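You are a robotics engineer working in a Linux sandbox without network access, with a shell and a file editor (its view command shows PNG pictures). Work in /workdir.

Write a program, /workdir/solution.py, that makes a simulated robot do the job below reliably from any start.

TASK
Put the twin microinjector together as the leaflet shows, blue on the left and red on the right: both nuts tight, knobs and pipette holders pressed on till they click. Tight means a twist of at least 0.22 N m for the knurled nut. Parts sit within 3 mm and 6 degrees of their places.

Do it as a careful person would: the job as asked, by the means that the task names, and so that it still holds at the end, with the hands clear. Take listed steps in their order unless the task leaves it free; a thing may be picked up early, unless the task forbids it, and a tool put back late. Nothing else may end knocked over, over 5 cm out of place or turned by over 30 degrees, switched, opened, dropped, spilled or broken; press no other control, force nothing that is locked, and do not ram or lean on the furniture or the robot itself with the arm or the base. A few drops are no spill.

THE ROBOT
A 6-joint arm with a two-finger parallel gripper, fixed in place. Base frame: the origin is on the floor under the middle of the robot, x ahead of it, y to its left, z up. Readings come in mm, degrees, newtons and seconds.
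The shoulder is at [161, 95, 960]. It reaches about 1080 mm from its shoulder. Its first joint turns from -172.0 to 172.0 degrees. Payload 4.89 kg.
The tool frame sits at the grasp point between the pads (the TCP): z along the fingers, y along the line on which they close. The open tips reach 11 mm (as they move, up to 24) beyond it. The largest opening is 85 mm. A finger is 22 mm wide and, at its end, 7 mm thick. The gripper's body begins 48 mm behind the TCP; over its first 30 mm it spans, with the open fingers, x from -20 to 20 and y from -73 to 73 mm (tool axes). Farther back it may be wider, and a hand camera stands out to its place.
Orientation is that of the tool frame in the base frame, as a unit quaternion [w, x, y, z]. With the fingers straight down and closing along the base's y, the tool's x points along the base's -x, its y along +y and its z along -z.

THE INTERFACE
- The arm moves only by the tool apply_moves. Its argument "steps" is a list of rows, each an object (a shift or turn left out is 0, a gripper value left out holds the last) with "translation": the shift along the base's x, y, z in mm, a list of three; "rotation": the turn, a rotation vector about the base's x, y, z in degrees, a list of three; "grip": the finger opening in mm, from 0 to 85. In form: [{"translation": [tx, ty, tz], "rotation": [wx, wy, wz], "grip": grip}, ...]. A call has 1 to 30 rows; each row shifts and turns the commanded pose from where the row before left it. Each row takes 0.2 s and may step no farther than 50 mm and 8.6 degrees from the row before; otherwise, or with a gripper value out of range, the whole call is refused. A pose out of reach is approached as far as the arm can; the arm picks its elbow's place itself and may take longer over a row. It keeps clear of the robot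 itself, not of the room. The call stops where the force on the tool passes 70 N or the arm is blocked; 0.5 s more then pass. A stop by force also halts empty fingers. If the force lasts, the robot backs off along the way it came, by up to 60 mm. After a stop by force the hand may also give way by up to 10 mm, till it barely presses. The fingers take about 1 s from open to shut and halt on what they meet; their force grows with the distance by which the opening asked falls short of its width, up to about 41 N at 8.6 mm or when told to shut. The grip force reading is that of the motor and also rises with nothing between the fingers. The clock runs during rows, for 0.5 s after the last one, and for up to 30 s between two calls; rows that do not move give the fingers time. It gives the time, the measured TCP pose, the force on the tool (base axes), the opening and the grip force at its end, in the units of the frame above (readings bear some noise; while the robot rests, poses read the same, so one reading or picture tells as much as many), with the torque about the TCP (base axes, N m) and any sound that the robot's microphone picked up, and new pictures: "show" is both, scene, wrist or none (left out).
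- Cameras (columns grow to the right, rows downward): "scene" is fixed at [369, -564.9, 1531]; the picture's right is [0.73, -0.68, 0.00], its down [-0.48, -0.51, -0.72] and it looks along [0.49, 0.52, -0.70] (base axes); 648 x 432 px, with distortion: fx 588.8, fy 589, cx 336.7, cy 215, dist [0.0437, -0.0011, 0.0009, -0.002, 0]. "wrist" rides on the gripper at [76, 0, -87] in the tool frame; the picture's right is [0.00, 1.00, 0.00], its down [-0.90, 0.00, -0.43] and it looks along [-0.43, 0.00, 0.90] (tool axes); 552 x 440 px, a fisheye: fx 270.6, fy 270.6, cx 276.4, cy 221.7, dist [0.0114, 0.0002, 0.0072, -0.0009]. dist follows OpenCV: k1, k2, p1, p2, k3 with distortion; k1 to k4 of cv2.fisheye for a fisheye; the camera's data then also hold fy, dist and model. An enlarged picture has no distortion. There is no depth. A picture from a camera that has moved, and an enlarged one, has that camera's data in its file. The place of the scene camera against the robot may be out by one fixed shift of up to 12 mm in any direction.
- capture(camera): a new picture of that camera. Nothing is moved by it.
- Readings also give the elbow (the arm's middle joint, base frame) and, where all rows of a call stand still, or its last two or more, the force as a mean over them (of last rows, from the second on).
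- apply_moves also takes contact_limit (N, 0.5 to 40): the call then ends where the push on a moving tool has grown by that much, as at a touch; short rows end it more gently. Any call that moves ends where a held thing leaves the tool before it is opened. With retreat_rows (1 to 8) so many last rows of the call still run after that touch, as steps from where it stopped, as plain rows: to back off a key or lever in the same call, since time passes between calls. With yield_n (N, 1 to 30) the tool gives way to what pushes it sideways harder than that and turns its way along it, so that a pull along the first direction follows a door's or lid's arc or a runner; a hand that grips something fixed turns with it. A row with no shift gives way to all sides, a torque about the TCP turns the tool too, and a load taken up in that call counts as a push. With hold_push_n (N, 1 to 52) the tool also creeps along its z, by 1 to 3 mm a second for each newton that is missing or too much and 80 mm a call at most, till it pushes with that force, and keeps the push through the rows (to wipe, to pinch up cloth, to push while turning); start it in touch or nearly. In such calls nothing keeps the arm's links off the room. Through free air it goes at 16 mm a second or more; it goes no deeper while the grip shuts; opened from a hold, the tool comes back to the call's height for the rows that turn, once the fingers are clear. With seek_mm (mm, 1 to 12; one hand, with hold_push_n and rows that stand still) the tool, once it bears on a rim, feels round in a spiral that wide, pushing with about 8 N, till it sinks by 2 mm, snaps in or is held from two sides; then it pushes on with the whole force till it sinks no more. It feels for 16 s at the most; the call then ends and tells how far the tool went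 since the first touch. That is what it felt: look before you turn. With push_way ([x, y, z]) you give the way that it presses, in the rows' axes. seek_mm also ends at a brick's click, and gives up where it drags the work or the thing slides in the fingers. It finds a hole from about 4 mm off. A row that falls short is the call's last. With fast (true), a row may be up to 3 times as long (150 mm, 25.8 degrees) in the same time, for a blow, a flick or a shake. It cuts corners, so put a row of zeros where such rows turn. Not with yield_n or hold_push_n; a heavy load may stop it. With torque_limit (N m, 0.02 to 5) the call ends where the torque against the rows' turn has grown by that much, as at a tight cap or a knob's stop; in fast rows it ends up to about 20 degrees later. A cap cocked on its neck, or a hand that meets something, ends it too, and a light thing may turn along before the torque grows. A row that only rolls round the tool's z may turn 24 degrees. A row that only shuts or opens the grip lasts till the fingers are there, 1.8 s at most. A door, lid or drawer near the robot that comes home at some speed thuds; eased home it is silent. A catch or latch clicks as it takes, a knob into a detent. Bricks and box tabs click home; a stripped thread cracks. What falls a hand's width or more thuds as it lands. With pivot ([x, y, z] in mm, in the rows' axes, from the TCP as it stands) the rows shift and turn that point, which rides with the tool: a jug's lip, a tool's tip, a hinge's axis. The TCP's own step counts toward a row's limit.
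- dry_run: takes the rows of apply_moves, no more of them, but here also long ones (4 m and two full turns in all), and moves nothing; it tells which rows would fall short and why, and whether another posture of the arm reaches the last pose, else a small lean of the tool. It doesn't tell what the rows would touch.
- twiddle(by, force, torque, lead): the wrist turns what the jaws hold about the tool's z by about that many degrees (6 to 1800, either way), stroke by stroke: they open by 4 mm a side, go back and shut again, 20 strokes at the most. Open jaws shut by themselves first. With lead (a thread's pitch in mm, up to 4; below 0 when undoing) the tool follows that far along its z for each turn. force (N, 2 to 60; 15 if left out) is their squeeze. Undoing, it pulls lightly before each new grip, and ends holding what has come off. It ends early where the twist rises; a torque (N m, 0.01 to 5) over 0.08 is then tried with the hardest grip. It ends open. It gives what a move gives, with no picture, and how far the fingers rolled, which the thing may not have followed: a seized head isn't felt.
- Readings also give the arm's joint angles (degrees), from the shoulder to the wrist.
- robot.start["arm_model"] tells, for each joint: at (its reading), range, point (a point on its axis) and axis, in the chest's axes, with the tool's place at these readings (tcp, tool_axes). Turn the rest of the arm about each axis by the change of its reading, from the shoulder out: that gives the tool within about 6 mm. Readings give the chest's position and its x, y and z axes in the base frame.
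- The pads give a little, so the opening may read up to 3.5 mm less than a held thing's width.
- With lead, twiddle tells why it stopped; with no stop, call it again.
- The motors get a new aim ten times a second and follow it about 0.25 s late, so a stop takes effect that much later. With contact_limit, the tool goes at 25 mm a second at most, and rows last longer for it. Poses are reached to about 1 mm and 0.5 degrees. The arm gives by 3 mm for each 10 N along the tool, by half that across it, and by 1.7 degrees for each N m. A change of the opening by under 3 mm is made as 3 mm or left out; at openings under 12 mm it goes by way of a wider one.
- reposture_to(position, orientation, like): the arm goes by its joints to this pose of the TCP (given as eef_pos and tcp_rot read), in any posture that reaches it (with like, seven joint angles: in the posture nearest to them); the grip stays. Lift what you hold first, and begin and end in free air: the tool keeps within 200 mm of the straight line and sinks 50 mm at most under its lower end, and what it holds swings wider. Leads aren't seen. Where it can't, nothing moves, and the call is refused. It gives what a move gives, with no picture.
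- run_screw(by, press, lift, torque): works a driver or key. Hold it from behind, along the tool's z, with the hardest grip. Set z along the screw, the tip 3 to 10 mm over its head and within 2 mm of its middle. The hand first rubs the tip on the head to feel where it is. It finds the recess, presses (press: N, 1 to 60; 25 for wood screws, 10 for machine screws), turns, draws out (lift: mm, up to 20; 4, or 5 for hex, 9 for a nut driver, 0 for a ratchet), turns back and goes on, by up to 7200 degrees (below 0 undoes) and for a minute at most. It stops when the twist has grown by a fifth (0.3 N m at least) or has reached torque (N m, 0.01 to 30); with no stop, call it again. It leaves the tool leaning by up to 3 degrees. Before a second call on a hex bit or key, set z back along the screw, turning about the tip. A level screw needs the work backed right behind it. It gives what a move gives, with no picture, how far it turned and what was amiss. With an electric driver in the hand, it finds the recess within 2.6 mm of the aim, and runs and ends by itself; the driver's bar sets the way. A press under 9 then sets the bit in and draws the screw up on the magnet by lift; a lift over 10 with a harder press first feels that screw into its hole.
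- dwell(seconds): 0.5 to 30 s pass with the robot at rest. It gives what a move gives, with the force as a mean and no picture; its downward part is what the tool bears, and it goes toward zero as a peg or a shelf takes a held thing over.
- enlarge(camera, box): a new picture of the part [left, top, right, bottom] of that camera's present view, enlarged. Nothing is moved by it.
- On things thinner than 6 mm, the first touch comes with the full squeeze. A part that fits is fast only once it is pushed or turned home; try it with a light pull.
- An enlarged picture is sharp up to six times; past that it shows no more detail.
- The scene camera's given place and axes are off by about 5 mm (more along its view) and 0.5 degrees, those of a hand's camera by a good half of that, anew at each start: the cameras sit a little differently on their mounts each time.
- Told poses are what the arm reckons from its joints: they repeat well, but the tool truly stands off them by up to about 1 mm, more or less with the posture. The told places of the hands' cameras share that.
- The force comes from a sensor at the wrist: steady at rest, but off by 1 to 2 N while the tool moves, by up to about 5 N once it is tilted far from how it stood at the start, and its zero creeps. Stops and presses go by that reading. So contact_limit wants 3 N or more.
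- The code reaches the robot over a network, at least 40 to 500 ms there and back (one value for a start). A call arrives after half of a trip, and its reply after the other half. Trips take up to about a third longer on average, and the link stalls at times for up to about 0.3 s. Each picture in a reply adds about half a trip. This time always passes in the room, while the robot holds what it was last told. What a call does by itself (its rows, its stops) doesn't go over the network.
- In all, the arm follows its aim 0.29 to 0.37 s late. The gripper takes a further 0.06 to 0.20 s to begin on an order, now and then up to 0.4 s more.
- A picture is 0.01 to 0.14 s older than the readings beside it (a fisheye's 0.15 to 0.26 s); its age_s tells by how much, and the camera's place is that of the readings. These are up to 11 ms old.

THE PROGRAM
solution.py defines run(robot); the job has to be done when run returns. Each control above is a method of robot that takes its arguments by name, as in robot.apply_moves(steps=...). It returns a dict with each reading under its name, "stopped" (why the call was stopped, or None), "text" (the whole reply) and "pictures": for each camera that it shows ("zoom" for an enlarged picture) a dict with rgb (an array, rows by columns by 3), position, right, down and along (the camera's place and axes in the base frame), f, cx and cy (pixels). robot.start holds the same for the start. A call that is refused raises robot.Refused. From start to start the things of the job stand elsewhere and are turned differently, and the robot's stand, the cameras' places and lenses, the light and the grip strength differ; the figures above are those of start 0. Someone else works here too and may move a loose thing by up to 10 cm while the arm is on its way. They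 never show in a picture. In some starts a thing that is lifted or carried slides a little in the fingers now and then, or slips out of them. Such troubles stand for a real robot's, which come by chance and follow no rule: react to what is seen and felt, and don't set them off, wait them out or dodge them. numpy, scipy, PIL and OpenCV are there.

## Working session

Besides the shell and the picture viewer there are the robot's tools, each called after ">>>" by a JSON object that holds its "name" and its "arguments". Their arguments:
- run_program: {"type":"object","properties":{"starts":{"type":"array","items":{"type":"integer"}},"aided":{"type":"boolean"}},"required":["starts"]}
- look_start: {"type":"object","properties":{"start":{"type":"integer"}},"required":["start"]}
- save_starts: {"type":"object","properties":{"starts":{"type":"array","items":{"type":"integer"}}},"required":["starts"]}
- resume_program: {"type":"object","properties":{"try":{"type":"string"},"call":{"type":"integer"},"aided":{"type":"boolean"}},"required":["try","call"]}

Start 0 reads:
time_s: 0.0
eef_pos: [427.1, -196.2, 992.6]
tcp_rot: [-0.001, 0.001, 1.0, -0.001]
wrist_force: [0.0, 0.0, 0.0]
torque: [0.0, 0.0, 0.0]
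finger_gap: 85.0
grip_force: 0.1
joint angles: [-46.8, -9.5, 0.0, 121.2, 111.7, 90.1, -46.8]
elbow: [17.1, 56.0, 1379.1]
chest position: [-0.1, -0.0, 960.0]
chest axes: [[1.0, -0.0002, 0.0], [0.0002, 1.0, 0.0], [0.0, 0.0, 1.0]]
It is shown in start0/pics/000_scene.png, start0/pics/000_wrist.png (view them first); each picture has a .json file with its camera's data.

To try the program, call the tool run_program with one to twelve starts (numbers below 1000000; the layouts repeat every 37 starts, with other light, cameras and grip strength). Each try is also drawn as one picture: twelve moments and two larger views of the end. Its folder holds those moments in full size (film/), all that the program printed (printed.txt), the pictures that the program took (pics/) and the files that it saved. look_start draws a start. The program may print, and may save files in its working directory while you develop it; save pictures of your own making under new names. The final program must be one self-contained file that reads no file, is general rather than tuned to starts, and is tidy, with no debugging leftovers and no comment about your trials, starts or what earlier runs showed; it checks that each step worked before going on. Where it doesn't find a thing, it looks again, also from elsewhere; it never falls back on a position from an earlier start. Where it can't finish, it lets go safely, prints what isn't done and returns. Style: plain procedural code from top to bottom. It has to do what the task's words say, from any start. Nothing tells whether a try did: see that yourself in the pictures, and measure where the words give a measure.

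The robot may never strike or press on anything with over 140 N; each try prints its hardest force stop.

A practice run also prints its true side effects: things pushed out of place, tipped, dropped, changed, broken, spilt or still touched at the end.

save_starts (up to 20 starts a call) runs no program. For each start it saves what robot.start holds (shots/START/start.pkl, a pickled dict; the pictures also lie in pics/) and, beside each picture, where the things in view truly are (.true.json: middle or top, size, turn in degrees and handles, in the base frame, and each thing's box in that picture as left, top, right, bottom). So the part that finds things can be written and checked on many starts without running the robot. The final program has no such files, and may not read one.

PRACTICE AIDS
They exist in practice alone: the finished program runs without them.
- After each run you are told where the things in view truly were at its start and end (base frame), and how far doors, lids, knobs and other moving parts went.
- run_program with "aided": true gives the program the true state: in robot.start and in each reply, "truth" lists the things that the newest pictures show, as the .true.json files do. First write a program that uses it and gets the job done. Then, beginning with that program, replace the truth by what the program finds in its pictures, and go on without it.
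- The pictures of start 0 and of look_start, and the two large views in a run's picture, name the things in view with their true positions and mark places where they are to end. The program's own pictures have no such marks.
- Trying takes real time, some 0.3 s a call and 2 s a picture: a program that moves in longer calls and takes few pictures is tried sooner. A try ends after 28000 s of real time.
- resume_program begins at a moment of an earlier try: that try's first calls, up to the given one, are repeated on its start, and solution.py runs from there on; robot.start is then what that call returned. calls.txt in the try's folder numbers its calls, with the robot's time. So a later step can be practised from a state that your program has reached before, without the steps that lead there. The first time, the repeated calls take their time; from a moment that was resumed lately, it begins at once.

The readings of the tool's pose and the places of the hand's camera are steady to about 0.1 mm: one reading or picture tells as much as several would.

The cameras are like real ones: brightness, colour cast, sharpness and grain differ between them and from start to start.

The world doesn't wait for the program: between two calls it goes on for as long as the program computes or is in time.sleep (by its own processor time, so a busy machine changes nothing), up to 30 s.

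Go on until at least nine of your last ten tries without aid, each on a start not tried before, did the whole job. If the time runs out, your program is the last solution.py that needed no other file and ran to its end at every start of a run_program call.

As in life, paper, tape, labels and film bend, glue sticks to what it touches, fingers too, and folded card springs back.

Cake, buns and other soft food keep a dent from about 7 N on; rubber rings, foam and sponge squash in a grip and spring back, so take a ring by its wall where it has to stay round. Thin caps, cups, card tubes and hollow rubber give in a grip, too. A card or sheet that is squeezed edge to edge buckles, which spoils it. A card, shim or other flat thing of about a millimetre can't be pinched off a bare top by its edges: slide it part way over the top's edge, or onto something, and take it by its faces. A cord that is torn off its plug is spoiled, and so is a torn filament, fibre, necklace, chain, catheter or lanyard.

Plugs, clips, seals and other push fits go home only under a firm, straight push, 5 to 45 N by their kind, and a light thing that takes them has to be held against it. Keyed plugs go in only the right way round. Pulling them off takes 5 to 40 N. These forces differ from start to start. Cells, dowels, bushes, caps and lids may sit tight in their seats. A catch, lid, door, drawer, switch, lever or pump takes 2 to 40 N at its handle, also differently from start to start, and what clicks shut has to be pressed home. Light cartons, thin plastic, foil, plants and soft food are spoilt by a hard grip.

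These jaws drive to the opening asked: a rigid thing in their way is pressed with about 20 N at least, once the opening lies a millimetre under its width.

```bash
cd /workdir; ls -laR . | head -50; cat start0/pics/*.json; nproc; free -g; python3 -V
```

```text
.:
total 16
drwxr-xr-x  4 agent agent 4096 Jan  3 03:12 .
drwxr-xr-x 22 root  root  4096 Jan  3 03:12 ..
drwxr-xr-x  2 agent agent 4096 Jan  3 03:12 pics
drwxr-xr-x  3 agent agent 4096 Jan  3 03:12 start0

./pics:
total 8
drwxr-xr-x 2 agent agent 4096 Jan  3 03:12 .
drwxr-xr-x 4 agent agent 4096 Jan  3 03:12 ..

./start0:
total 12
drwxr-xr-x 3 agent agent 4096 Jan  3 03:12 .
drwxr-xr-x 4 agent agent 4096 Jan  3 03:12 ..
drwxr-xr-x 2 agent agent 4096 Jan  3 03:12 pics

./start0/pics:
total 744
drwxr-xr-x 2 agent agent   4096 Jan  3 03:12 .
drwxr-xr-x 3 agent agent   4096 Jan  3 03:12 ..
-rw-r--r-- 1 agent agent    274 Jan  1  1970 000_scene.json
-rw-r--r-- 1 agent agent 452748 Jan  1  1970 000_scene.png
-rw-r--r-- 1 agent agent    272 Jan  1  1970 000_wrist.json
-rw-r--r-- 1 agent agent 288388 Jan  1  1970 000_wrist.png
{"position": [369.0, -564.9, 1531.0], "right": [0.7309, -0.6824, 0.0], "down": [-0.4764, -0.5102, -0.716], "along": [0.4887, 0.5234, -0.6981], "f": 588.8, "cx": 336.7, "cy": 215.0, "fy": 589.0, "dist": [0.0437, -0.0011, 0.0009, -0.002, 0], "model": "radial", "age_s": 0.033}{"position": [351.2, -196.2, 1079.1], "right": [0.0013, 1.0, -0.0022], "down": [0.9036, -0.0002, 0.4283], "along": [0.4283, -0.0026, -0.9036], "f": 270.6, "cx": 276.4, "cy": 221.7, "fy": 270.6, "dist": [0.0114, 0.0002, 0.0072, -0.0009], "model": "fisheye", "age_s": 0.227}2
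               total        used        free      shared  buff/cache   available
Mem:               3           0           3           0           0           3
Swap:              0           0           0
Python 3.13.15
```

View /workdir/start0/pics/000_scene.png

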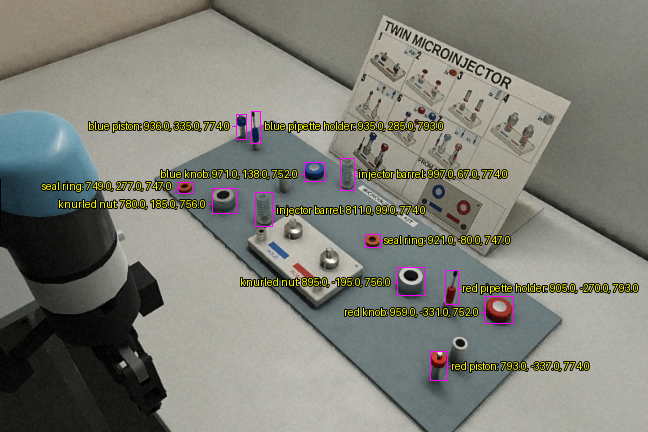

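View /workdir/start0/pics/000_wrist.png

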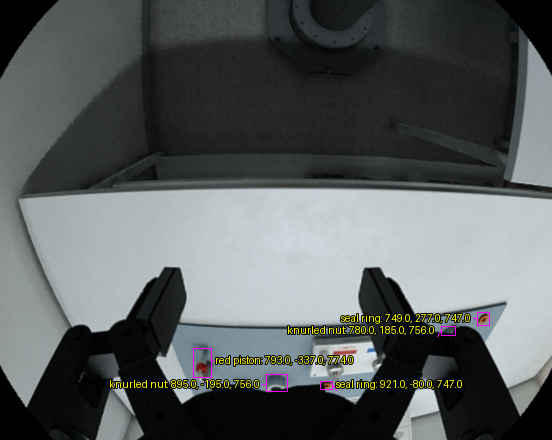

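>>> {"name": "save_starts", "arguments": {"starts": [0,1,2,3,4,5,6,7,8,9,10,11]}}

```text
shots/0: start.pkl, pics/000_scene.true.json, pics/000_wrist.true.json
shots/1: start.pkl, pics/000_scene.true.json, pics/000_wrist.true.json
shots/2: start.pkl, pics/000_scene.true.json, pics/000_wrist.true.json
shots/3: start.pkl, pics/000_scene.true.json, pics/000_wrist.true.json
shots/4: start.pkl, pics/000_scene.true.json, pics/000_wrist.true.json
shots/5: start.pkl, pics/000_scene.true.json, pics/000_wrist.true.json
shots/6: start.pkl, pics/000_scene.true.json, pics/000_wrist.true.json
shots/7: start.pkl, pics/000_scene.true.json, pics/000_wrist.true.json
shots/8: start.pkl, pics/000_scene.true.json, pics/000_wrist.true.json
shots/9: start.pkl, pics/000_scene.true.json, pics/000_wrist.true.json
shots/10: start.pkl, pics/000_scene.true.json, pics/000_wrist.true.json
shots/11: start.pkl, pics/000_scene.true.json, pics/000_wrist.true.json
```

>>> {"name": "look_start", "arguments": {"start": 1}}

```text
time_s: 0.0
eef_pos: [570.4, 187.0, 1074.4]
tcp_rot: [0.0, 0.0, 1.0, 0.0]
wrist_force: [0.0, 0.0, 0.0]
torque: [0.0, 0.0, 0.0]
finger_gap: 85.1
grip_force: 0.0
joint angles: [5.9, 5.5, 0.0, 94.3, 99.8, 90.0, 5.9]
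elbow: [100.2, 11.0, 1383.2]
chest position: [0.0, 0.1, 960.0]
chest axes: [[1.0, -0.0002, 0.0], [0.0002, 1.0, 0.0], [0.0, 0.0, 1.0]]
pictures: runs/002_start1/pics/000_scene.png, runs/002_start1/pics/000_wrist.png
```

```bash
cd /workdir; cat shots/0/pics/000_scene.true.json; echo; python3 -c "
import pickle
s=pickle.load(open('shots/0/start.pkl','rb'))
for k,v in s.items():
    if k!='pictures': print(k,v)
print({k:{a:(b if a!='rgb' else b.shape) for a,b in v.items()} for k,v in s['pictures'].items()})
"
python3 -c "
from PIL import Image
W=Image.new('RGB',(648*3,432*4))
for i in range(12):
    W.paste(Image.open(f'shots/{i}/pics/000_scene.png'),((i%3)*648,(i//3)*432))
W.save('pics/m.png')
"; pip list 2>/dev/null
```

```text
{"time_s": 0.0, "things": [{"name": "seal ring", "centre": [749.0, 277.0, 747.0], "size": [27.0, 27.0, 8.0], "yaw": 5.0, "tilt": 0, "foot_top_z": [743.0, 751.0], "box": [178, 182, 192, 193]}, {"name": "injector barrel", "centre": [811.0, 99.0, 774.0], "size": [29.0, 29.0, 62.0], "yaw": 71.0, "tilt": 0, "foot_top_z": [743.0, 805.0], "box": [255, 192, 272, 226]}, {"name": "blue piston", "centre": [936.0, 335.0, 774.0], "size": [22.0, 22.0, 62.0], "yaw": -32.0, "tilt": 0, "foot_top_z": [743.0, 805.0], "box": [236, 114, 246, 139]}, {"name": "seal ring", "centre": [921.0, -80.0, 747.0], "size": [27.0, 27.0, 8.0], "yaw": 125.0, "tilt": 0, "foot_top_z": [743.0, 751.0], "box": [365, 234, 380, 247]}, {"name": "injector barrel", "centre": [997.0, 67.0, 774.0], "size": [29.0, 29.0, 62.0], "yaw": 151.0, "tilt": 0, "foot_top_z": [743.0, 805.0], "box": [340, 158, 354, 190]}, {"name": "red piston", "centre": [793.0, -337.0, 774.0], "size": [22.0, 22.0, 62.0], "yaw": -111.0, "tilt": 0, "foot_top_z": [743.0, 805.0], "box": [430, 351, 447, 380]}, {"name": "knurled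 nut", "centre": [780.0, 185.0, 756.0], "size": [42.0, 42.0, 27.0], "yaw": -101.0, "tilt": 0, "foot_top_z": [743.0, 770.0], "box": [212, 188, 236, 213]}, {"name": "blue knob", "centre": [971.0, 138.0, 752.0], "size": [41.0, 41.0, 18.0], "yaw": -125.0, "tilt": 0, "foot_top_z": [743.0, 761.0], "box": [304, 162, 324, 181]}, {"name": "blue pipette holder", "centre": [935.0, 285.0, 793.0], "size": [13.0, 13.0, 92.0], "yaw": -90.0, "tilt": 0, "foot_top_z": [747.0, 839.0], "box": [251, 111, 260, 143]}, {"name": "knurled nut", "centre": [895.0, -195.0, 756.0], "size": [42.0, 42.0, 27.0], "yaw": -90.0, "tilt": 0, "foot_top_z": [743.0, 770.0], "box": [397, 267, 424, 295]}, {"name": "red knob", "centre": [959.0, -331.0, 752.0], "size": [41.0, 41.0, 18.0], "yaw": -43.0, "tilt": 0, "foot_top_z": [743.0, 761.0], "box": [485, 296, 513, 323]}, {"name": "red pipette holder", "centre": [905.0, -270.0, 793.0], "size": [13.0, 13.0, 92.0], "yaw": -90.0, "tilt": 0, "foot_top_z": [747.0, 839.0], "box": [445, 270, 458, 304]}]}
stopped None
text time_s: 0.0
eef_pos: [427.1, -196.2, 992.6]
tcp_rot: [-0.001, 0.001, 1.0, -0.001]
wrist_force: [0.0, 0.0, 0.0]
torque: [0.0, 0.0, 0.0]
finger_gap: 85.0
grip_force: 0.1
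joint angles: [-46.8, -9.5, 0.0, 121.2, 111.7, 90.1, -46.8]
elbow: [17.1, 56.0, 1379.1]
chest position: [-0.1, -0.0, 960.0]
chest axes: [[1.0, -0.0002, 0.0], [0.0002, 1.0, 0.0], [0.0, 0.0, 1.0]]
time_s 0.0
eef_pos [427.1, -196.2, 992.6]
tcp_rot [-0.001, 0.001, 1.0, -0.001]
wrist_force [0.0, 0.0, 0.0]
torque [0.0, 0.0, 0.0]
finger_gap 85.0
grip_force 0.1
joint angles [-46.8, -9.5, 0.0, 121.2, 111.7, 90.1, -46.8]
elbow [17.1, 56.0, 1379.1]
chest position [-0.1, -0.0, 960.0]
chest axes [[1.0, -0.0002, 0.0], [0.0002, 1.0, 0.0], [0.0, 0.0, 1.0]]
arm_model {'at': [-46.81, -9.49, 0.0, 121.15, 111.69, 90.12, -46.77], 'range': [[-170.0, 170.0], [-95.0, 112.0], [0.0, 0.0], [2.0, 164.0], [-66.0, 273.0], [-170.0, 170.0], [-175.0, 175.0]], 'point': [[60.0, 0.0, 0.0], [160.6, 94.5, 0.0], [160.6, 94.5, 0.0], [17.1, 55.9, 419.2], [266.5, -209.7, 274.5], [359.1, -122.8, 274.5], [427.4, -195.9, 174.6]], 'axis': [[0.0, 0.0, 1.0], [0.7291, 0.6844, 0.0], [0.0, 0.0, 0.0], [0.7291, 0.6844, 0.0], [-0.7291, -0.6844, 0.0], [-0.6844, 0.7291, -0.0006], [-0.0012, -0.0019, -1.0]], 'slides': [False, False, False, False, False, False, False], 'tcp': [427.3, -196.2, 32.5], 'tool_axes': [[-1.0, 0.0007, 0.0012], [0.0007, 1.0, -0.0019], [-0.0012, -0.0019, -1.0]]}
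{'scene': {'position': array([ 369. , -564.9, 1531. ]), 'right': array([ 0.7309, -0.6824,  0.    ]), 'down': array([-0.4764, -0.5102, -0.716 ]), 'along': array([ 0.4887,  0.5234, -0.6981]), 'f': 588.8, 'cx': 336.7, 'cy': 215.0, 'fy': 589.0, 'dist': array([ 0.0437, -0.0011,  0.0009, -0.002 ,  0.    ]), 'model': 'radial', 'age_s': 0.033, 'rgb': (432, 648, 3)}, 'wrist': {'position': array([ 351.2, -196.2, 1079.1]), 'right': array([ 0.0013,  1.    , -0.0022]), 'down': array([ 9.036e-01, -2.000e-04,  4.283e-01]), 'along': array([ 0.4283, -0.0026, -0.9036]), 'f': 270.6, 'cx': 276.4, 'cy': 221.7, 'fy': 270.6, 'dist': array([ 0.0114,  0.0002,  0.0072, -0.0009]), 'model': 'fisheye', 'age_s': 0.227, 'rgb': (440, 552, 3)}}
```

View /workdir/pics/m.png

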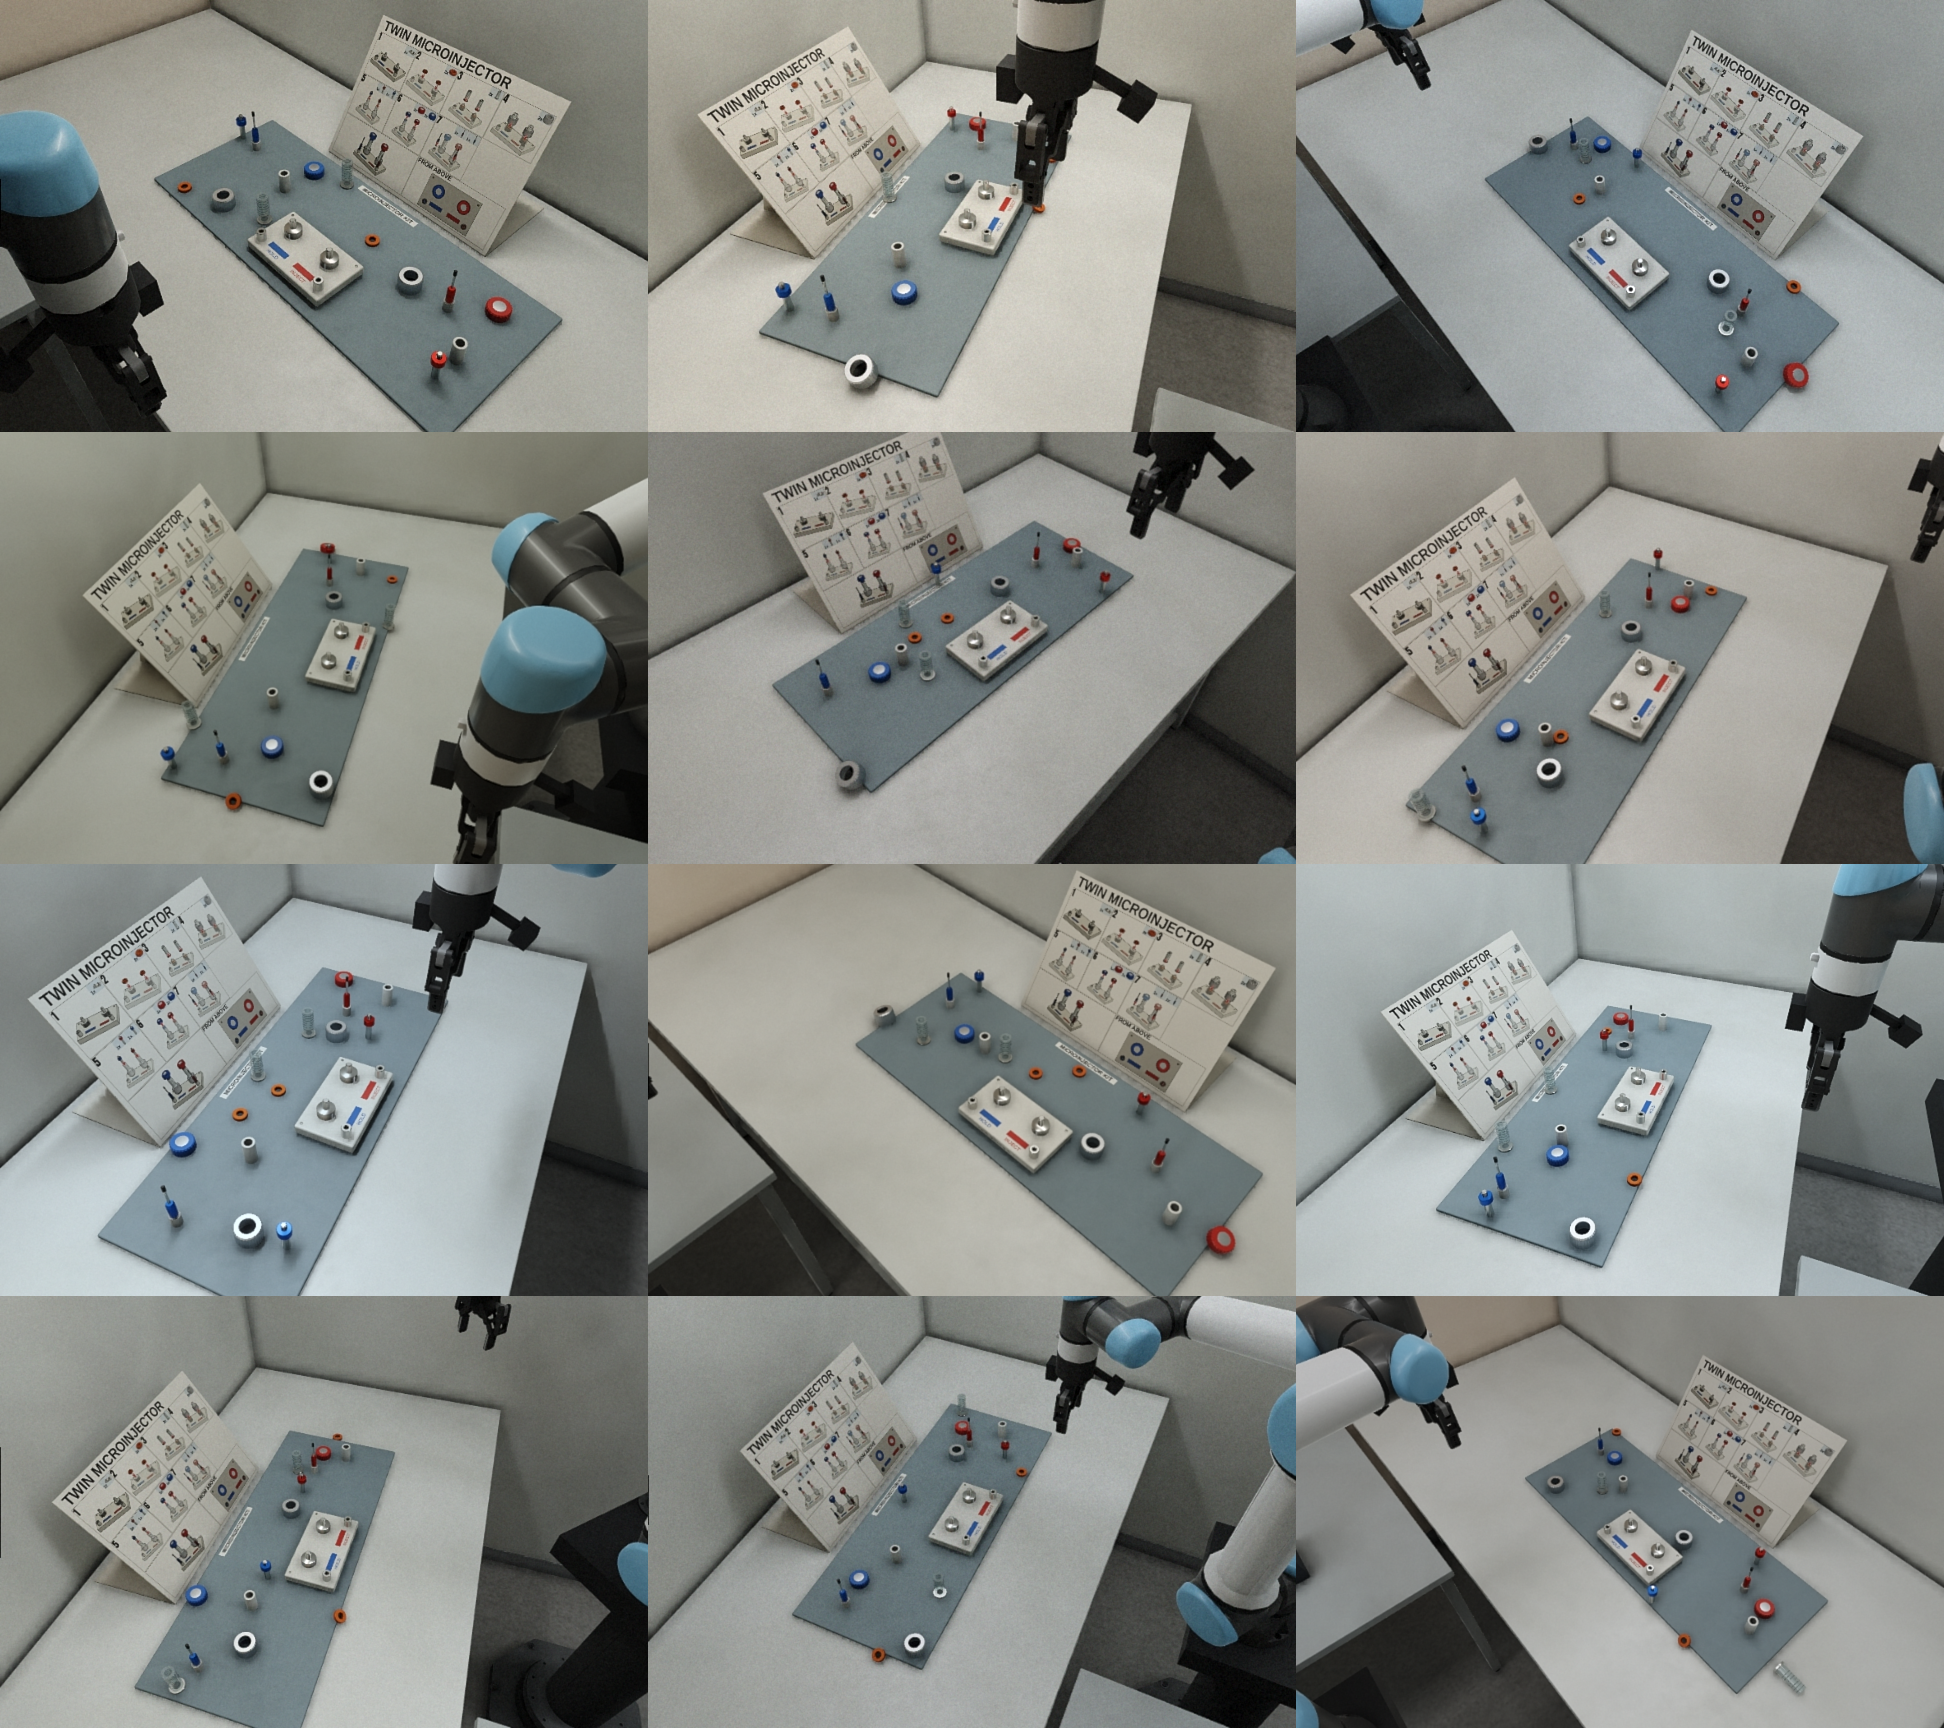

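```bash
cd /workdir; cat > solution.py <<'E'
import numpy as np
def run(robot):
    for box in ([325,10,575,260],[360,35,460,115],[420,60,520,140],[470,90,570,170],[340,75,440,155],[400,110,500,190],[330,110,430,190],[400,165,500,245],[240,200,370,310],[225,100,335,200],[380,250,520,390],[160,160,290,240]):
        r=robot.enlarge(camera='scene',box=box)
        print(r['text'], {k:(v if k!='rgb' else v.shape) for k,v in r['pictures']['zoom'].items()})
E
python3 - <<'E'
import json
for s in range(12):
    t=json.load(open(f'/workdir/shots/{s}/pics/000_scene.true.json'))['things']
    print(s)
    for x in t: print('   ',x['name'],x['centre'],x['size'],x['yaw'],x['tilt'],x['foot_top_z'])
E
```

```text
0
    seal ring [749.0, 277.0, 747.0] [27.0, 27.0, 8.0] 5.0 0 [743.0, 751.0]
    injector barrel [811.0, 99.0, 774.0] [29.0, 29.0, 62.0] 71.0 0 [743.0, 805.0]
    blue piston [936.0, 335.0, 774.0] [22.0, 22.0, 62.0] -32.0 0 [743.0, 805.0]
    seal ring [921.0, -80.0, 747.0] [27.0, 27.0, 8.0] 125.0 0 [743.0, 751.0]
    injector barrel [997.0, 67.0, 774.0] [29.0, 29.0, 62.0] 151.0 0 [743.0, 805.0]
    red piston [793.0, -337.0, 774.0] [22.0, 22.0, 62.0] -111.0 0 [743.0, 805.0]
    knurled nut [780.0, 185.0, 756.0] [42.0, 42.0, 27.0] -101.0 0 [743.0, 770.0]
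    blue knob [971.0, 138.0, 752.0] [41.0, 41.0, 18.0] -125.0 0 [743.0, 761.0]
    blue pipette holder [935.0, 285.0, 793.0] [13.0, 13.0, 92.0] -90.0 0 [747.0, 839.0]
    knurled nut [895.0, -195.0, 756.0] [42.0, 42.0, 27.0] -90.0 0 [743.0, 770.0]
    red knob [959.0, -331.0, 752.0] [41.0, 41.0, 18.0] -43.0 0 [743.0, 761.0]
    red pipette holder [905.0, -270.0, 793.0] [13.0, 13.0, 92.0] -90.0 0 [747.0, 839.0]
1
    seal ring [662.0, -156.0, 744.0] [27.0, 27.0, 8.0] 158.0 24 [733.0, 755.0]
    injector barrel [958.0, -70.0, 774.0] [29.0, 29.0, 62.0] -174.0 0 [743.0, 805.0]
    blue piston [960.0, 246.0, 774.0] [22.0, 22.0, 62.0] -127.0 0 [743.0, 805.0]
    seal ring [687.0, -332.0, 747.0] [27.0, 27.0, 8.0] 167.0 0 [743.0, 751.0]
    injector barrel [739.0, -456.0, 774.0] [29.0, 29.0, 62.0] -9.0 0 [743.0, 805.0]
    red piston [954.0, -376.0, 774.0] [22.0, 22.0, 62.0] -59.0 0 [743.0, 805.0]
    knurled nut [785.0, 310.0, 754.0] [42.0, 42.0, 27.0] 32.0 17 [733.0, 776.0]
    blue knob [801.0, 154.0, 752.0] [41.0, 41.0, 18.0] 1.0 0 [743.0, 761.0]
    blue pipette holder [885.0, 235.0, 793.0] [13.0, 13.0, 92.0] -90.0 0 [747.0, 839.0]
    knurled nut [849.0, -156.0, 756.0] [42.0, 42.0, 27.0] -147.0 0 [743.0, 770.0]
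    red knob [900.0, -410.0, 752.0] [41.0, 41.0, 18.0] -179.0 0 [743.0, 761.0]
    red pipette holder [855.0, -320.0, 793.0] [13.0, 13.0, 92.0] -90.0 0 [747.0, 839.0]
2
    seal ring [694.0, 103.0, 747.0] [27.0, 27.0, 8.0] 178.0 0 [743.0, 751.0]
    injector barrel [781.0, 188.0, 774.0] [29.0, 29.0, 62.0] -66.0 0 [743.0, 805.0]
    blue piston [857.0, 89.0, 774.0] [22.0, 22.0, 62.0] 33.0 0 [743.0, 805.0]
    seal ring [873.0, -355.0, 747.0] [27.0, 27.0, 8.0] -109.0 0 [743.0, 751.0]
    injector barrel [708.0, -323.0, 774.0] [29.0, 29.0, 62.0] 142.0 0 [743.0, 805.0]
    red piston [613.0, -390.0, 774.0] [22.0, 22.0, 62.0] -70.0 0 [743.0, 805.0]
    knurled nut [720.0, 291.0, 756.0] [42.0, 42.0, 27.0] 57.0 0 [743.0, 770.0]
    blue knob [837.0, 192.0, 752.0] [41.0, 41.0, 18.0] -171.0 0 [743.0, 761.0]
    blue pipette holder [785.0, 235.0, 793.0] [13.0, 13.0, 92.0] -90.0 0 [747.0, 839.0]
    knurled nut [766.0, -249.0, 756.0] [42.0, 42.0, 27.0] 127.0 0 [743.0, 770.0]
    red knob [733.0, -465.0, 751.0] [41.0, 41.0, 18.0] 160.0 21 [733.0, 769.0]
    red pipette holder [755.0, -320.0, 793.0] [13.0, 13.0, 92.0] -90.0 0 [747.0, 839.0]
3
    seal ring [783.0, 354.0, 745.0] [27.0, 27.0, 8.0] 42.0 32 [732.0, 759.0]
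    injector barrel [929.0, 228.0, 774.0] [29.0, 29.0, 62.0] -34.0 0 [743.0, 805.0]
    blue piston [917.0, 323.0, 774.0] [22.0, 22.0, 62.0] -138.0 0 [743.0, 805.0]
    seal ring [651.0, -334.0, 747.0] [27.0, 27.0, 8.0] -99.0 0 [743.0, 751.0]
    injector barrel [622.0, -160.0, 774.0] [29.0, 29.0, 62.0] 18.0 0 [743.0, 805.0]
    red piston [834.0, -361.0, 774.0] [22.0, 22.0, 62.0] 2.0 0 [743.0, 805.0]
    knurled nut [645.0, 287.0, 756.0] [42.0, 42.0, 27.0] 93.0 0 [743.0, 770.0]
    blue knob [758.0, 238.0, 752.0] [41.0, 41.0, 18.0] 78.0 0 [743.0, 761.0]
    blue pipette holder [835.0, 285.0, 793.0] [13.0, 13.0, 92.0] -90.0 0 [747.0, 839.0]
    knurled nut [771.0, -198.0, 756.0] [42.0, 42.0, 27.0] -26.0 0 [743.0, 770.0]
    red knob [859.0, -422.0, 749.0] [41.0, 41.0, 18.0] 67.0 16 [733.0, 765.0]
    red pipette holder [805.0, -270.0, 793.0] [13.0, 13.0, 92.0] -90.0 0 [747.0, 839.0]
4
    seal ring [876.0, 84.0, 747.0] [27.0, 27.0, 8.0] -54.0 0 [743.0, 751.0]
    injector barrel [786.0, 128.0, 774.0] [29.0, 29.0, 62.0] 119.0 0 [743.0, 805.0]
    blue piston [970.0, -62.0, 774.0] [22.0, 22.0, 62.0] -38.0 0 [743.0, 805.0]
    seal ring [870.0, -1.0, 747.0] [27.0, 27.0, 8.0] -11.0 0 [743.0, 751.0]
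    injector barrel [924.0, 69.0, 774.0] [29.0, 29.0, 62.0] -88.0 0 [743.0, 805.0]
    red piston [689.0, -306.0, 774.0] [22.0, 22.0, 62.0] 29.0 0 [743.0, 805.0]
    knurled nut [712.0, 356.0, 755.0] [42.0, 42.0, 27.0] 118.0 20 [732.0, 777.0]
    blue knob [851.0, 192.0, 752.0] [41.0, 41.0, 18.0] -84.0 0 [743.0, 761.0]
    blue pipette holder [885.0, 285.0, 793.0] [13.0, 13.0, 92.0] -90.0 0 [747.0, 839.0]
    knurled nut [855.0, -147.0, 756.0] [42.0, 42.0, 27.0] 143.0 0 [743.0, 770.0]
    red knob [836.0, -383.0, 752.0] [41.0, 41.0, 18.0] 146.0 0 [743.0, 761.0]
    red pipette holder [855.0, -270.0, 793.0] [13.0, 13.0, 92.0] -90.0 0 [747.0, 839.0]
    injector base [750.0, -30.0, 771.0] [190.0, 110.0, 57.0] -90.0 0 [743.0, 800.0]
5
    seal ring [778.0, 72.0, 747.0] [27.0, 27.0, 8.0] -151.0 0 [743.0, 751.0]
    injector barrel [886.0, 294.0, 774.0] [29.0, 29.0, 62.0] 164.0 0 [743.0, 805.0]
    blue piston [787.0, 272.0, 774.0] [22.0, 22.0, 62.0] 149.0 0 [743.0, 805.0]
    seal ring [700.0, -433.0, 747.0] [27.0, 27.0, 8.0] 149.0 0 [743.0, 751.0]
    injector barrel [878.0, -251.0, 774.0] [29.0, 29.0, 62.0] -14.0 0 [743.0, 805.0]
    red piston [849.0, -450.0, 774.0] [22.0, 22.0, 62.0] -100.0 0 [743.0, 805.0]
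    knurled nut [749.0, 146.0, 756.0] [42.0, 42.0, 27.0] -100.0 0 [743.0, 770.0]
    blue knob [868.0, 108.0, 752.0] [41.0, 41.0, 18.0] 53.0 0 [743.0, 761.0]
    blue pipette holder [835.0, 235.0, 793.0] [13.0, 13.0, 92.0] -90.0 0 [747.0, 839.0]
    knurled nut [794.0, -218.0, 756.0] [42.0, 42.0, 27.0] 104.0 0 [743.0, 770.0]
    red knob [741.0, -351.0, 752.0] [41.0, 41.0, 18.0] -130.0 0 [743.0, 761.0]
    red pipette holder [805.0, -320.0, 793.0] [13.0, 13.0, 92.0] -90.0 0 [747.0, 839.0]
6
    seal ring [910.0, 19.0, 747.0] [27.0, 27.0, 8.0] -147.0 0 [743.0, 751.0]
    injector barrel [931.0, -79.0, 774.0] [29.0, 29.0, 62.0] -89.0 0 [743.0, 805.0]
    blue piston [718.0, 202.0, 774.0] [22.0, 22.0, 62.0] -171.0 0 [743.0, 805.0]
    seal ring [877.0, -60.0, 747.0] [27.0, 27.0, 8.0] 35.0 0 [743.0, 751.0]
    injector barrel [899.0, -228.0, 774.0] [29.0, 29.0, 62.0] -128.0 0 [743.0, 805.0]
    red piston [783.0, -267.0, 774.0] [22.0, 22.0, 62.0] -45.0 0 [743.0, 805.0]
    knurled nut [776.0, 209.0, 756.0] [42.0, 42.0, 27.0] 39.0 0 [743.0, 770.0]
    blue knob [959.0, 117.0, 752.0] [41.0, 41.0, 18.0] -105.0 0 [743.0, 761.0]
    blue pipette holder [885.0, 235.0, 793.0] [13.0, 13.0, 92.0] -90.0 0 [747.0, 839.0]
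    knurled nut [845.0, -245.0, 756.0] [42.0, 42.0, 27.0] -90.0 0 [743.0, 770.0]
    red knob [907.0, -422.0, 752.0] [41.0, 41.0, 18.0] 48.0 0 [743.0, 761.0]
    red pipette holder [855.0, -320.0, 793.0] [13.0, 13.0, 92.0] -90.0 0 [747.0, 839.0]
    injector base [750.0, -80.0, 771.0] [190.0, 110.0, 57.0] -90.0 0 [743.0, 800.0]
    injector kit board [825.0, -80.0, 761.0] [760.0, 310.0, 52.0] -90.0 0 [735.0, 787.0]
7
    seal ring [869.0, 22.0, 747.0] [27.0, 27.0, 8.0] 92.0 0 [743.0, 751.0]
    injector barrel [776.0, 252.0, 774.0] [29.0, 29.0, 62.0] -23.0 0 [743.0, 805.0]
    blue piston [963.0, 272.0, 774.0] [22.0, 22.0, 62.0] -136.0 0 [743.0, 805.0]
    seal ring [933.0, -37.0, 747.0] [27.0, 27.0, 8.0] -148.0 0 [743.0, 751.0]
    injector barrel [859.0, 96.0, 774.0] [29.0, 29.0, 62.0] -46.0 0 [743.0, 805.0]
    red piston [935.0, -180.0, 774.0] [22.0, 22.0, 62.0] 55.0 0 [743.0, 805.0]
    knurled nut [760.0, 359.0, 754.0] [42.0, 42.0, 27.0] -114.0 18 [733.0, 776.0]
    blue knob [843.0, 198.0, 752.0] [41.0, 41.0, 18.0] 77.0 0 [743.0, 761.0]
    blue pipette holder [885.0, 285.0, 793.0] [13.0, 13.0, 92.0] -90.0 0 [747.0, 839.0]
    knurled nut [806.0, -166.0, 756.0] [42.0, 42.0, 27.0] -175.0 0 [743.0, 770.0]
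    red knob [815.0, -420.0, 749.0] [41.0, 41.0, 18.0] -24.0 16 [733.0, 766.0]
    red pipette holder [855.0, -270.0, 793.0] [13.0, 13.0, 92.0] -90.0 0 [747.0, 839.0]
    label feeder [80.0, 456.0, 772.0] [120.0, 118.0, 75.0] 0.0 0 [735.0, 810.0]
8
    seal ring [681.0, 227.0, 747.0] [27.0, 27.0, 8.0] 106.0 0 [743.0, 751.0]
    injector barrel [946.0, 235.0, 774.0] [29.0, 29.0, 62.0] -108.0 0 [743.0, 805.0]
    blue piston [883.0, 379.0, 774.0] [22.0, 22.0, 62.0] 28.0 0 [743.0, 805.0]
    seal ring [924.0, -220.0, 747.0] [27.0, 27.0, 8.0] 58.0 0 [743.0, 751.0]
    injector barrel [947.0, 49.0, 774.0] [29.0, 29.0, 62.0] -15.0 0 [743.0, 805.0]
    red piston [896.0, -141.0, 774.0] [22.0, 22.0, 62.0] 166.0 0 [743.0, 805.0]
    knurled nut [718.0, 365.0, 756.0] [42.0, 42.0, 27.0] -104.0 0 [743.0, 770.0]
    blue knob [836.0, 227.0, 752.0] [41.0, 41.0, 18.0] -156.0 0 [743.0, 761.0]
    blue pipette holder [885.0, 335.0, 793.0] [13.0, 13.0, 92.0] -90.0 0 [747.0, 839.0]
    knurled nut [845.0, -145.0, 756.0] [42.0, 42.0, 27.0] -90.0 0 [743.0, 770.0]
    red knob [910.0, -287.0, 752.0] [41.0, 41.0, 18.0] -34.0 0 [743.0, 761.0]
    red pipette holder [855.0, -220.0, 793.0] [13.0, 13.0, 92.0] -90.0 0 [747.0, 839.0]
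    injector base [750.0, 20.0, 771.0] [190.0, 110.0, 57.0] -90.0 0 [743.0, 800.0]
9
    seal ring [657.0, -287.0, 746.0] [27.0, 27.0, 8.0] -17.0 36 [732.0, 760.0]
    injector barrel [977.0, -304.0, 774.0] [29.0, 29.0, 62.0] -150.0 0 [743.0, 805.0]
    blue piston [750.0, -440.0, 774.0] [22.0, 22.0, 62.0] 68.0 0 [743.0, 805.0]
    seal ring [400.0, -788.0, 739.0] [27.0, 27.0, 8.0] -92.0 0 [735.0, 743.0]
    injector barrel [557.0, -712.0, 774.0] [29.0, 29.0, 62.0] 72.0 0 [743.0, 805.0]
    red piston [578.0, -636.0, 774.0] [22.0, 22.0, 62.0] -147.0 0 [743.0, 805.0]
    knurled nut [844.0, -313.0, 756.0] [42.0, 42.0, 27.0] 147.0 0 [743.0, 770.0]
    blue knob [895.0, -464.0, 752.0] [41.0, 41.0, 18.0] 146.0 0 [743.0, 761.0]
    blue pipette holder [933.0, -318.0, 793.0] [13.0, 13.0, 92.0] -135.0 0 [747.0, 839.0]
    knurled nut [630.0, -587.0, 756.0] [42.0, 42.0, 27.0] 31.0 0 [743.0, 770.0]
    red knob [472.0, -733.0, 752.0] [41.0, 41.0, 18.0] -99.0 0 [743.0, 761.0]
    red pipette holder [520.0, -689.0, 793.0] [13.0, 13.0, 92.0] -135.0 0 [747.0, 839.0]
10
    seal ring [713.0, 358.0, 744.0] [27.0, 27.0, 8.0] -180.0 23 [735.0, 753.0]
    injector barrel [667.0, 178.0, 774.0] [29.0, 29.0, 62.0] 81.0 0 [743.0, 805.0]
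    blue piston [867.0, -23.0, 774.0] [22.0, 22.0, 62.0] 15.0 0 [743.0, 805.0]
    seal ring [639.0, -229.0, 747.0] [27.0, 27.0, 8.0] 101.0 0 [743.0, 751.0]
    injector barrel [880.0, -381.0, 774.0] [29.0, 29.0, 62.0] -66.0 0 [743.0, 805.0]
    red piston [700.0, -263.0, 774.0] [22.0, 22.0, 62.0] -117.0 0 [743.0, 805.0]
    knurled nut [652.0, 316.0, 756.0] [42.0, 42.0, 27.0] 136.0 0 [743.0, 770.0]
    blue knob [841.0, 223.0, 752.0] [41.0, 41.0, 18.0] -170.0 0 [743.0, 761.0]
    blue pipette holder [835.0, 285.0, 793.0] [13.0, 13.0, 92.0] -90.0 0 [747.0, 839.0]
    knurled nut [817.0, -217.0, 756.0] [42.0, 42.0, 27.0] -40.0 0 [743.0, 770.0]
    red knob [848.0, -317.0, 752.0] [41.0, 41.0, 18.0] 6.0 0 [743.0, 761.0]
    red pipette holder [805.0, -270.0, 793.0] [13.0, 13.0, 92.0] -90.0 0 [747.0, 839.0]
    injector base [700.0, -30.0, 771.0] [190.0, 110.0, 57.0] -90.0 0 [743.0, 800.0]
    injector kit board [775.0, -30.0, 761.0] [760.0, 310.0, 52.0] -90.0 0 [735.0, 787.0]
11
    seal ring [974.0, 373.0, 747.0] [27.0, 27.0, 8.0] 33.0 0 [743.0, 751.0]
    injector barrel [801.0, 224.0, 774.0] [29.0, 29.0, 62.0] 42.0 0 [743.0, 805.0]
    blue piston [679.0, -104.0, 774.0] [22.0, 22.0, 62.0] -40.0 0 [743.0, 805.0]
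    seal ring [668.0, -217.0, 746.0] [27.0, 27.0, 8.0] 176.0 36 [735.0, 758.0]
    injector barrel [771.0, -409.0, 748.0] [29.0, 29.0, 62.0] -1.0 93 [728.0, 767.0]
    red piston [932.0, -192.0, 774.0] [22.0, 22.0, 62.0] -93.0 0 [743.0, 805.0]
    knurled nut [714.0, 311.0, 756.0] [42.0, 42.0, 27.0] 107.0 0 [743.0, 770.0]
    blue knob [898.0, 289.0, 752.0] [41.0, 41.0, 18.0] 94.0 0 [743.0, 761.0]
    blue pipette holder [885.0, 335.0, 793.0] [13.0, 13.0, 92.0] -90.0 0 [747.0, 839.0]
    knurled nut [843.0, -38.0, 756.0] [42.0, 42.0, 27.0] 8.0 0 [743.0, 770.0]
    red knob [849.0, -281.0, 752.0] [41.0, 41.0, 18.0] -167.0 0 [743.0, 761.0]
    red pipette holder [855.0, -220.0, 793.0] [13.0, 13.0, 92.0] -90.0 0 [747.0, 839.0]
```

>>> {"name": "run_program", "arguments": {"starts": [0]}}

```text
start 0: the program ran to its end; ended at 6 s after 12 calls; force stops 0; side effects: none; picture: runs/003_start0/film.png
truly, at the start (base frame, mm): seal ring middle [749.0, 277.0, 747.0], turned 5.0 degrees; injector barrel middle [811.0, 99.0, 774.0], turned 71.0 degrees; blue piston middle [936.0, 335.0, 774.0], turned -32.0 degrees; seal ring middle [921.0, -80.0, 747.0], turned 125.0 degrees; injector barrel middle [997.0, 67.0, 774.0], turned 151.0 degrees; red piston middle [793.0, -337.0, 774.0], turned -111.0 degrees; knurled nut middle [780.0, 185.0, 756.0], turned -101.0 degrees; blue knob middle [971.0, 138.0, 752.0], turned -125.0 degrees; blue pipette holder middle [935.0, 285.0, 793.0], turned -90.0 degrees; knurled nut middle [895.0, -195.0, 756.0], turned -90.0 degrees; red knob middle [959.0, -331.0, 752.0], turned -43.0 degrees; red pipette holder middle [905.0, -270.0, 793.0], turned -90.0 degrees
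truly, at the end (base frame, mm): seal ring middle [749.0, 277.0, 747.0], turned 5.0 degrees; injector barrel middle [811.0, 99.0, 774.0], turned 71.0 degrees; blue piston middle [936.0, 335.0, 774.0], turned -32.0 degrees; seal ring middle [921.0, -80.0, 747.0], turned 125.0 degrees; injector barrel middle [997.0, 67.0, 774.0], turned 151.0 degrees; red piston middle [793.0, -337.0, 774.0], turned -111.0 degrees; knurled nut middle [780.0, 185.0, 756.0], turned -101.0 degrees; blue knob middle [971.0, 138.0, 752.0], turned -125.0 degrees; blue pipette holder middle [935.0, 285.0, 793.0], turned -90.0 degrees; knurled nut middle [895.0, -195.0, 756.0], turned -90.0 degrees; red knob middle [959.0, -331.0, 752.0], turned -43.0 degrees; red pipette holder middle [905.0, -270.0, 793.0], turned -90.0 degrees
': 3218.7, 'cx': -674.7, 'cy': 681.2, 'age_s': 0.023, 'rgb': (436, 648, 3)}
5.47 times; it has an f, cx and cy of its own {'position': array([ 369. , -564.9, 1531. ]), 'right': array([ 0.7309, -0.6824,  0.    ]), 'down': array([-0.4764, -0.5102, -0.716 ]), 'along': array([ 0.4887,  0.5234, -0.6981]), 'f': 3222.0, 'cx': 32.5, 'cy': 764.4, 'age_s': 0.038, 'rgb': (436, 648, 3)}
5.46 times; it has an f, cx and cy of its own {'position': array([ 369. , -564.9, 1531. ]), 'right': array([ 0.7309, -0.6824,  0.    ]), 'down': array([-0.4764, -0.5102, -0.716 ]), 'along': array([ 0.4887,  0.5234, -0.6981]), 'f': 3215.4, 'cx': -294.0, 'cy': 572.7, 'age_s': 0.024, 'rgb': (436, 648, 3)}
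5.46 times; it has an f, cx and cy of its own {'position': array([ 369. , -564.9, 1531. ]), 'right': array([ 0.7309, -0.6824,  0.    ]), 'down': array([-0.4764, -0.5102, -0.716 ]), 'along': array([ 0.4887,  0.5234, -0.6981]), 'f': 3215.4, 'cx': 87.4, 'cy': 572.7, 'age_s': 0.039, 'rgb': (436, 648, 3)}
5.46 times; it has an f, cx and cy of its own {'position': array([ 369. , -564.9, 1531. ]), 'right': array([ 0.7309, -0.6824,  0.    ]), 'down': array([-0.4764, -0.5102, -0.716 ]), 'along': array([ 0.4887,  0.5234, -0.6981]), 'f': 3212.0, 'cx': -293.6, 'cy': 272.6, 'age_s': 0.022, 'rgb': (436, 648, 3)}
3.97 times; it has an f, cx and cy of its own {'position': array([ 369. , -564.9, 1531. ]), 'right': array([ 0.7309, -0.6824,  0.    ]), 'down': array([-0.4764, -0.5102, -0.716 ]), 'along': array([ 0.4887,  0.5234, -0.6981]), 'f': 2339.5, 'cx': 449.4, 'cy': 59.5, 'age_s': 0.024, 'rgb': (436, 648, 3)}
4.37 times; it has an f, cx and cy of its own {'position': array([ 369. , -564.9, 1531. ]), 'right': array([ 0.7309, -0.6824,  0.    ]), 'down': array([-0.4764, -0.5102, -0.716 ]), 'along': array([ 0.4887,  0.5234, -0.6981]), 'f': 2573.9, 'cx': 571.1, 'cy': 501.7, 'age_s': 0.043, 'rgb': (436, 648, 3)}
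3.13 times; it has an f, cx and cy of its own {'position': array([ 369. , -564.9, 1531. ]), 'right': array([ 0.7309, -0.6824,  0.    ]), 'down': array([-0.4764, -0.5102, -0.716 ]), 'along': array([ 0.4887,  0.5234, -0.6981]), 'f': 1844.1, 'cx': -30.1, 'cy': -109.2, 'age_s': 0.038, 'rgb': (436, 648, 3)}
5.02 times; it has an f, cx and cy of its own {'position': array([ 369. , -564.9, 1531. ]), 'right': array([ 0.7309, -0.6824,  0.    ]), 'down': array([-0.4764, -0.5102, -0.716 ]), 'along': array([ 0.4887,  0.5234, -0.6981]), 'f': 2956.4, 'cx': 882.0, 'cy': 293.3, 'age_s': 0.041, 'rgb': (436, 648, 3)}
```

```bash
cd /workdir; ls runs/003_start0 runs/003_start0/pics; cat > mont.py <<'E'
import sys
from PIL import Image
out=sys.argv[1]; nc=int(sys.argv[2]); fs=sys.argv[3:]
ims=[Image.open(f).convert('RGB') for f in fs]
w=max(i.width for i in ims); h=max(i.height for i in ims)
W=Image.new('RGB',(w*nc,h*((len(ims)+nc-1)//nc)))
for k,i in enumerate(ims): W.paste(i,((k%nc)*w,(k//nc)*h))
W.save(out)
E
f=(runs/003_start0/pics/*zoom*.png); python3 mont.py pics/m.png 3 ${f[@]:0:9};  python3 mont.py pics/m2.png 2 ${f[@]:8:4}
```

```text
runs/003_start0:
calls.txt
film
film.png
pics
printed.txt
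solution.py

runs/003_start0/pics:
000_scene.json
000_scene.png
000_wrist.json
000_wrist.png
001_zoom.json
001_zoom.png
002_zoom.json
002_zoom.png
003_zoom.json
003_zoom.png
004_zoom.json
004_zoom.png
005_zoom.json
005_zoom.png
006_zoom.json
006_zoom.png
007_zoom.json
007_zoom.png
008_zoom.json
008_zoom.png
009_zoom.json
009_zoom.png
010_zoom.json
010_zoom.png
011_zoom.json
011_zoom.png
013_zoom.json
013_zoom.png
```

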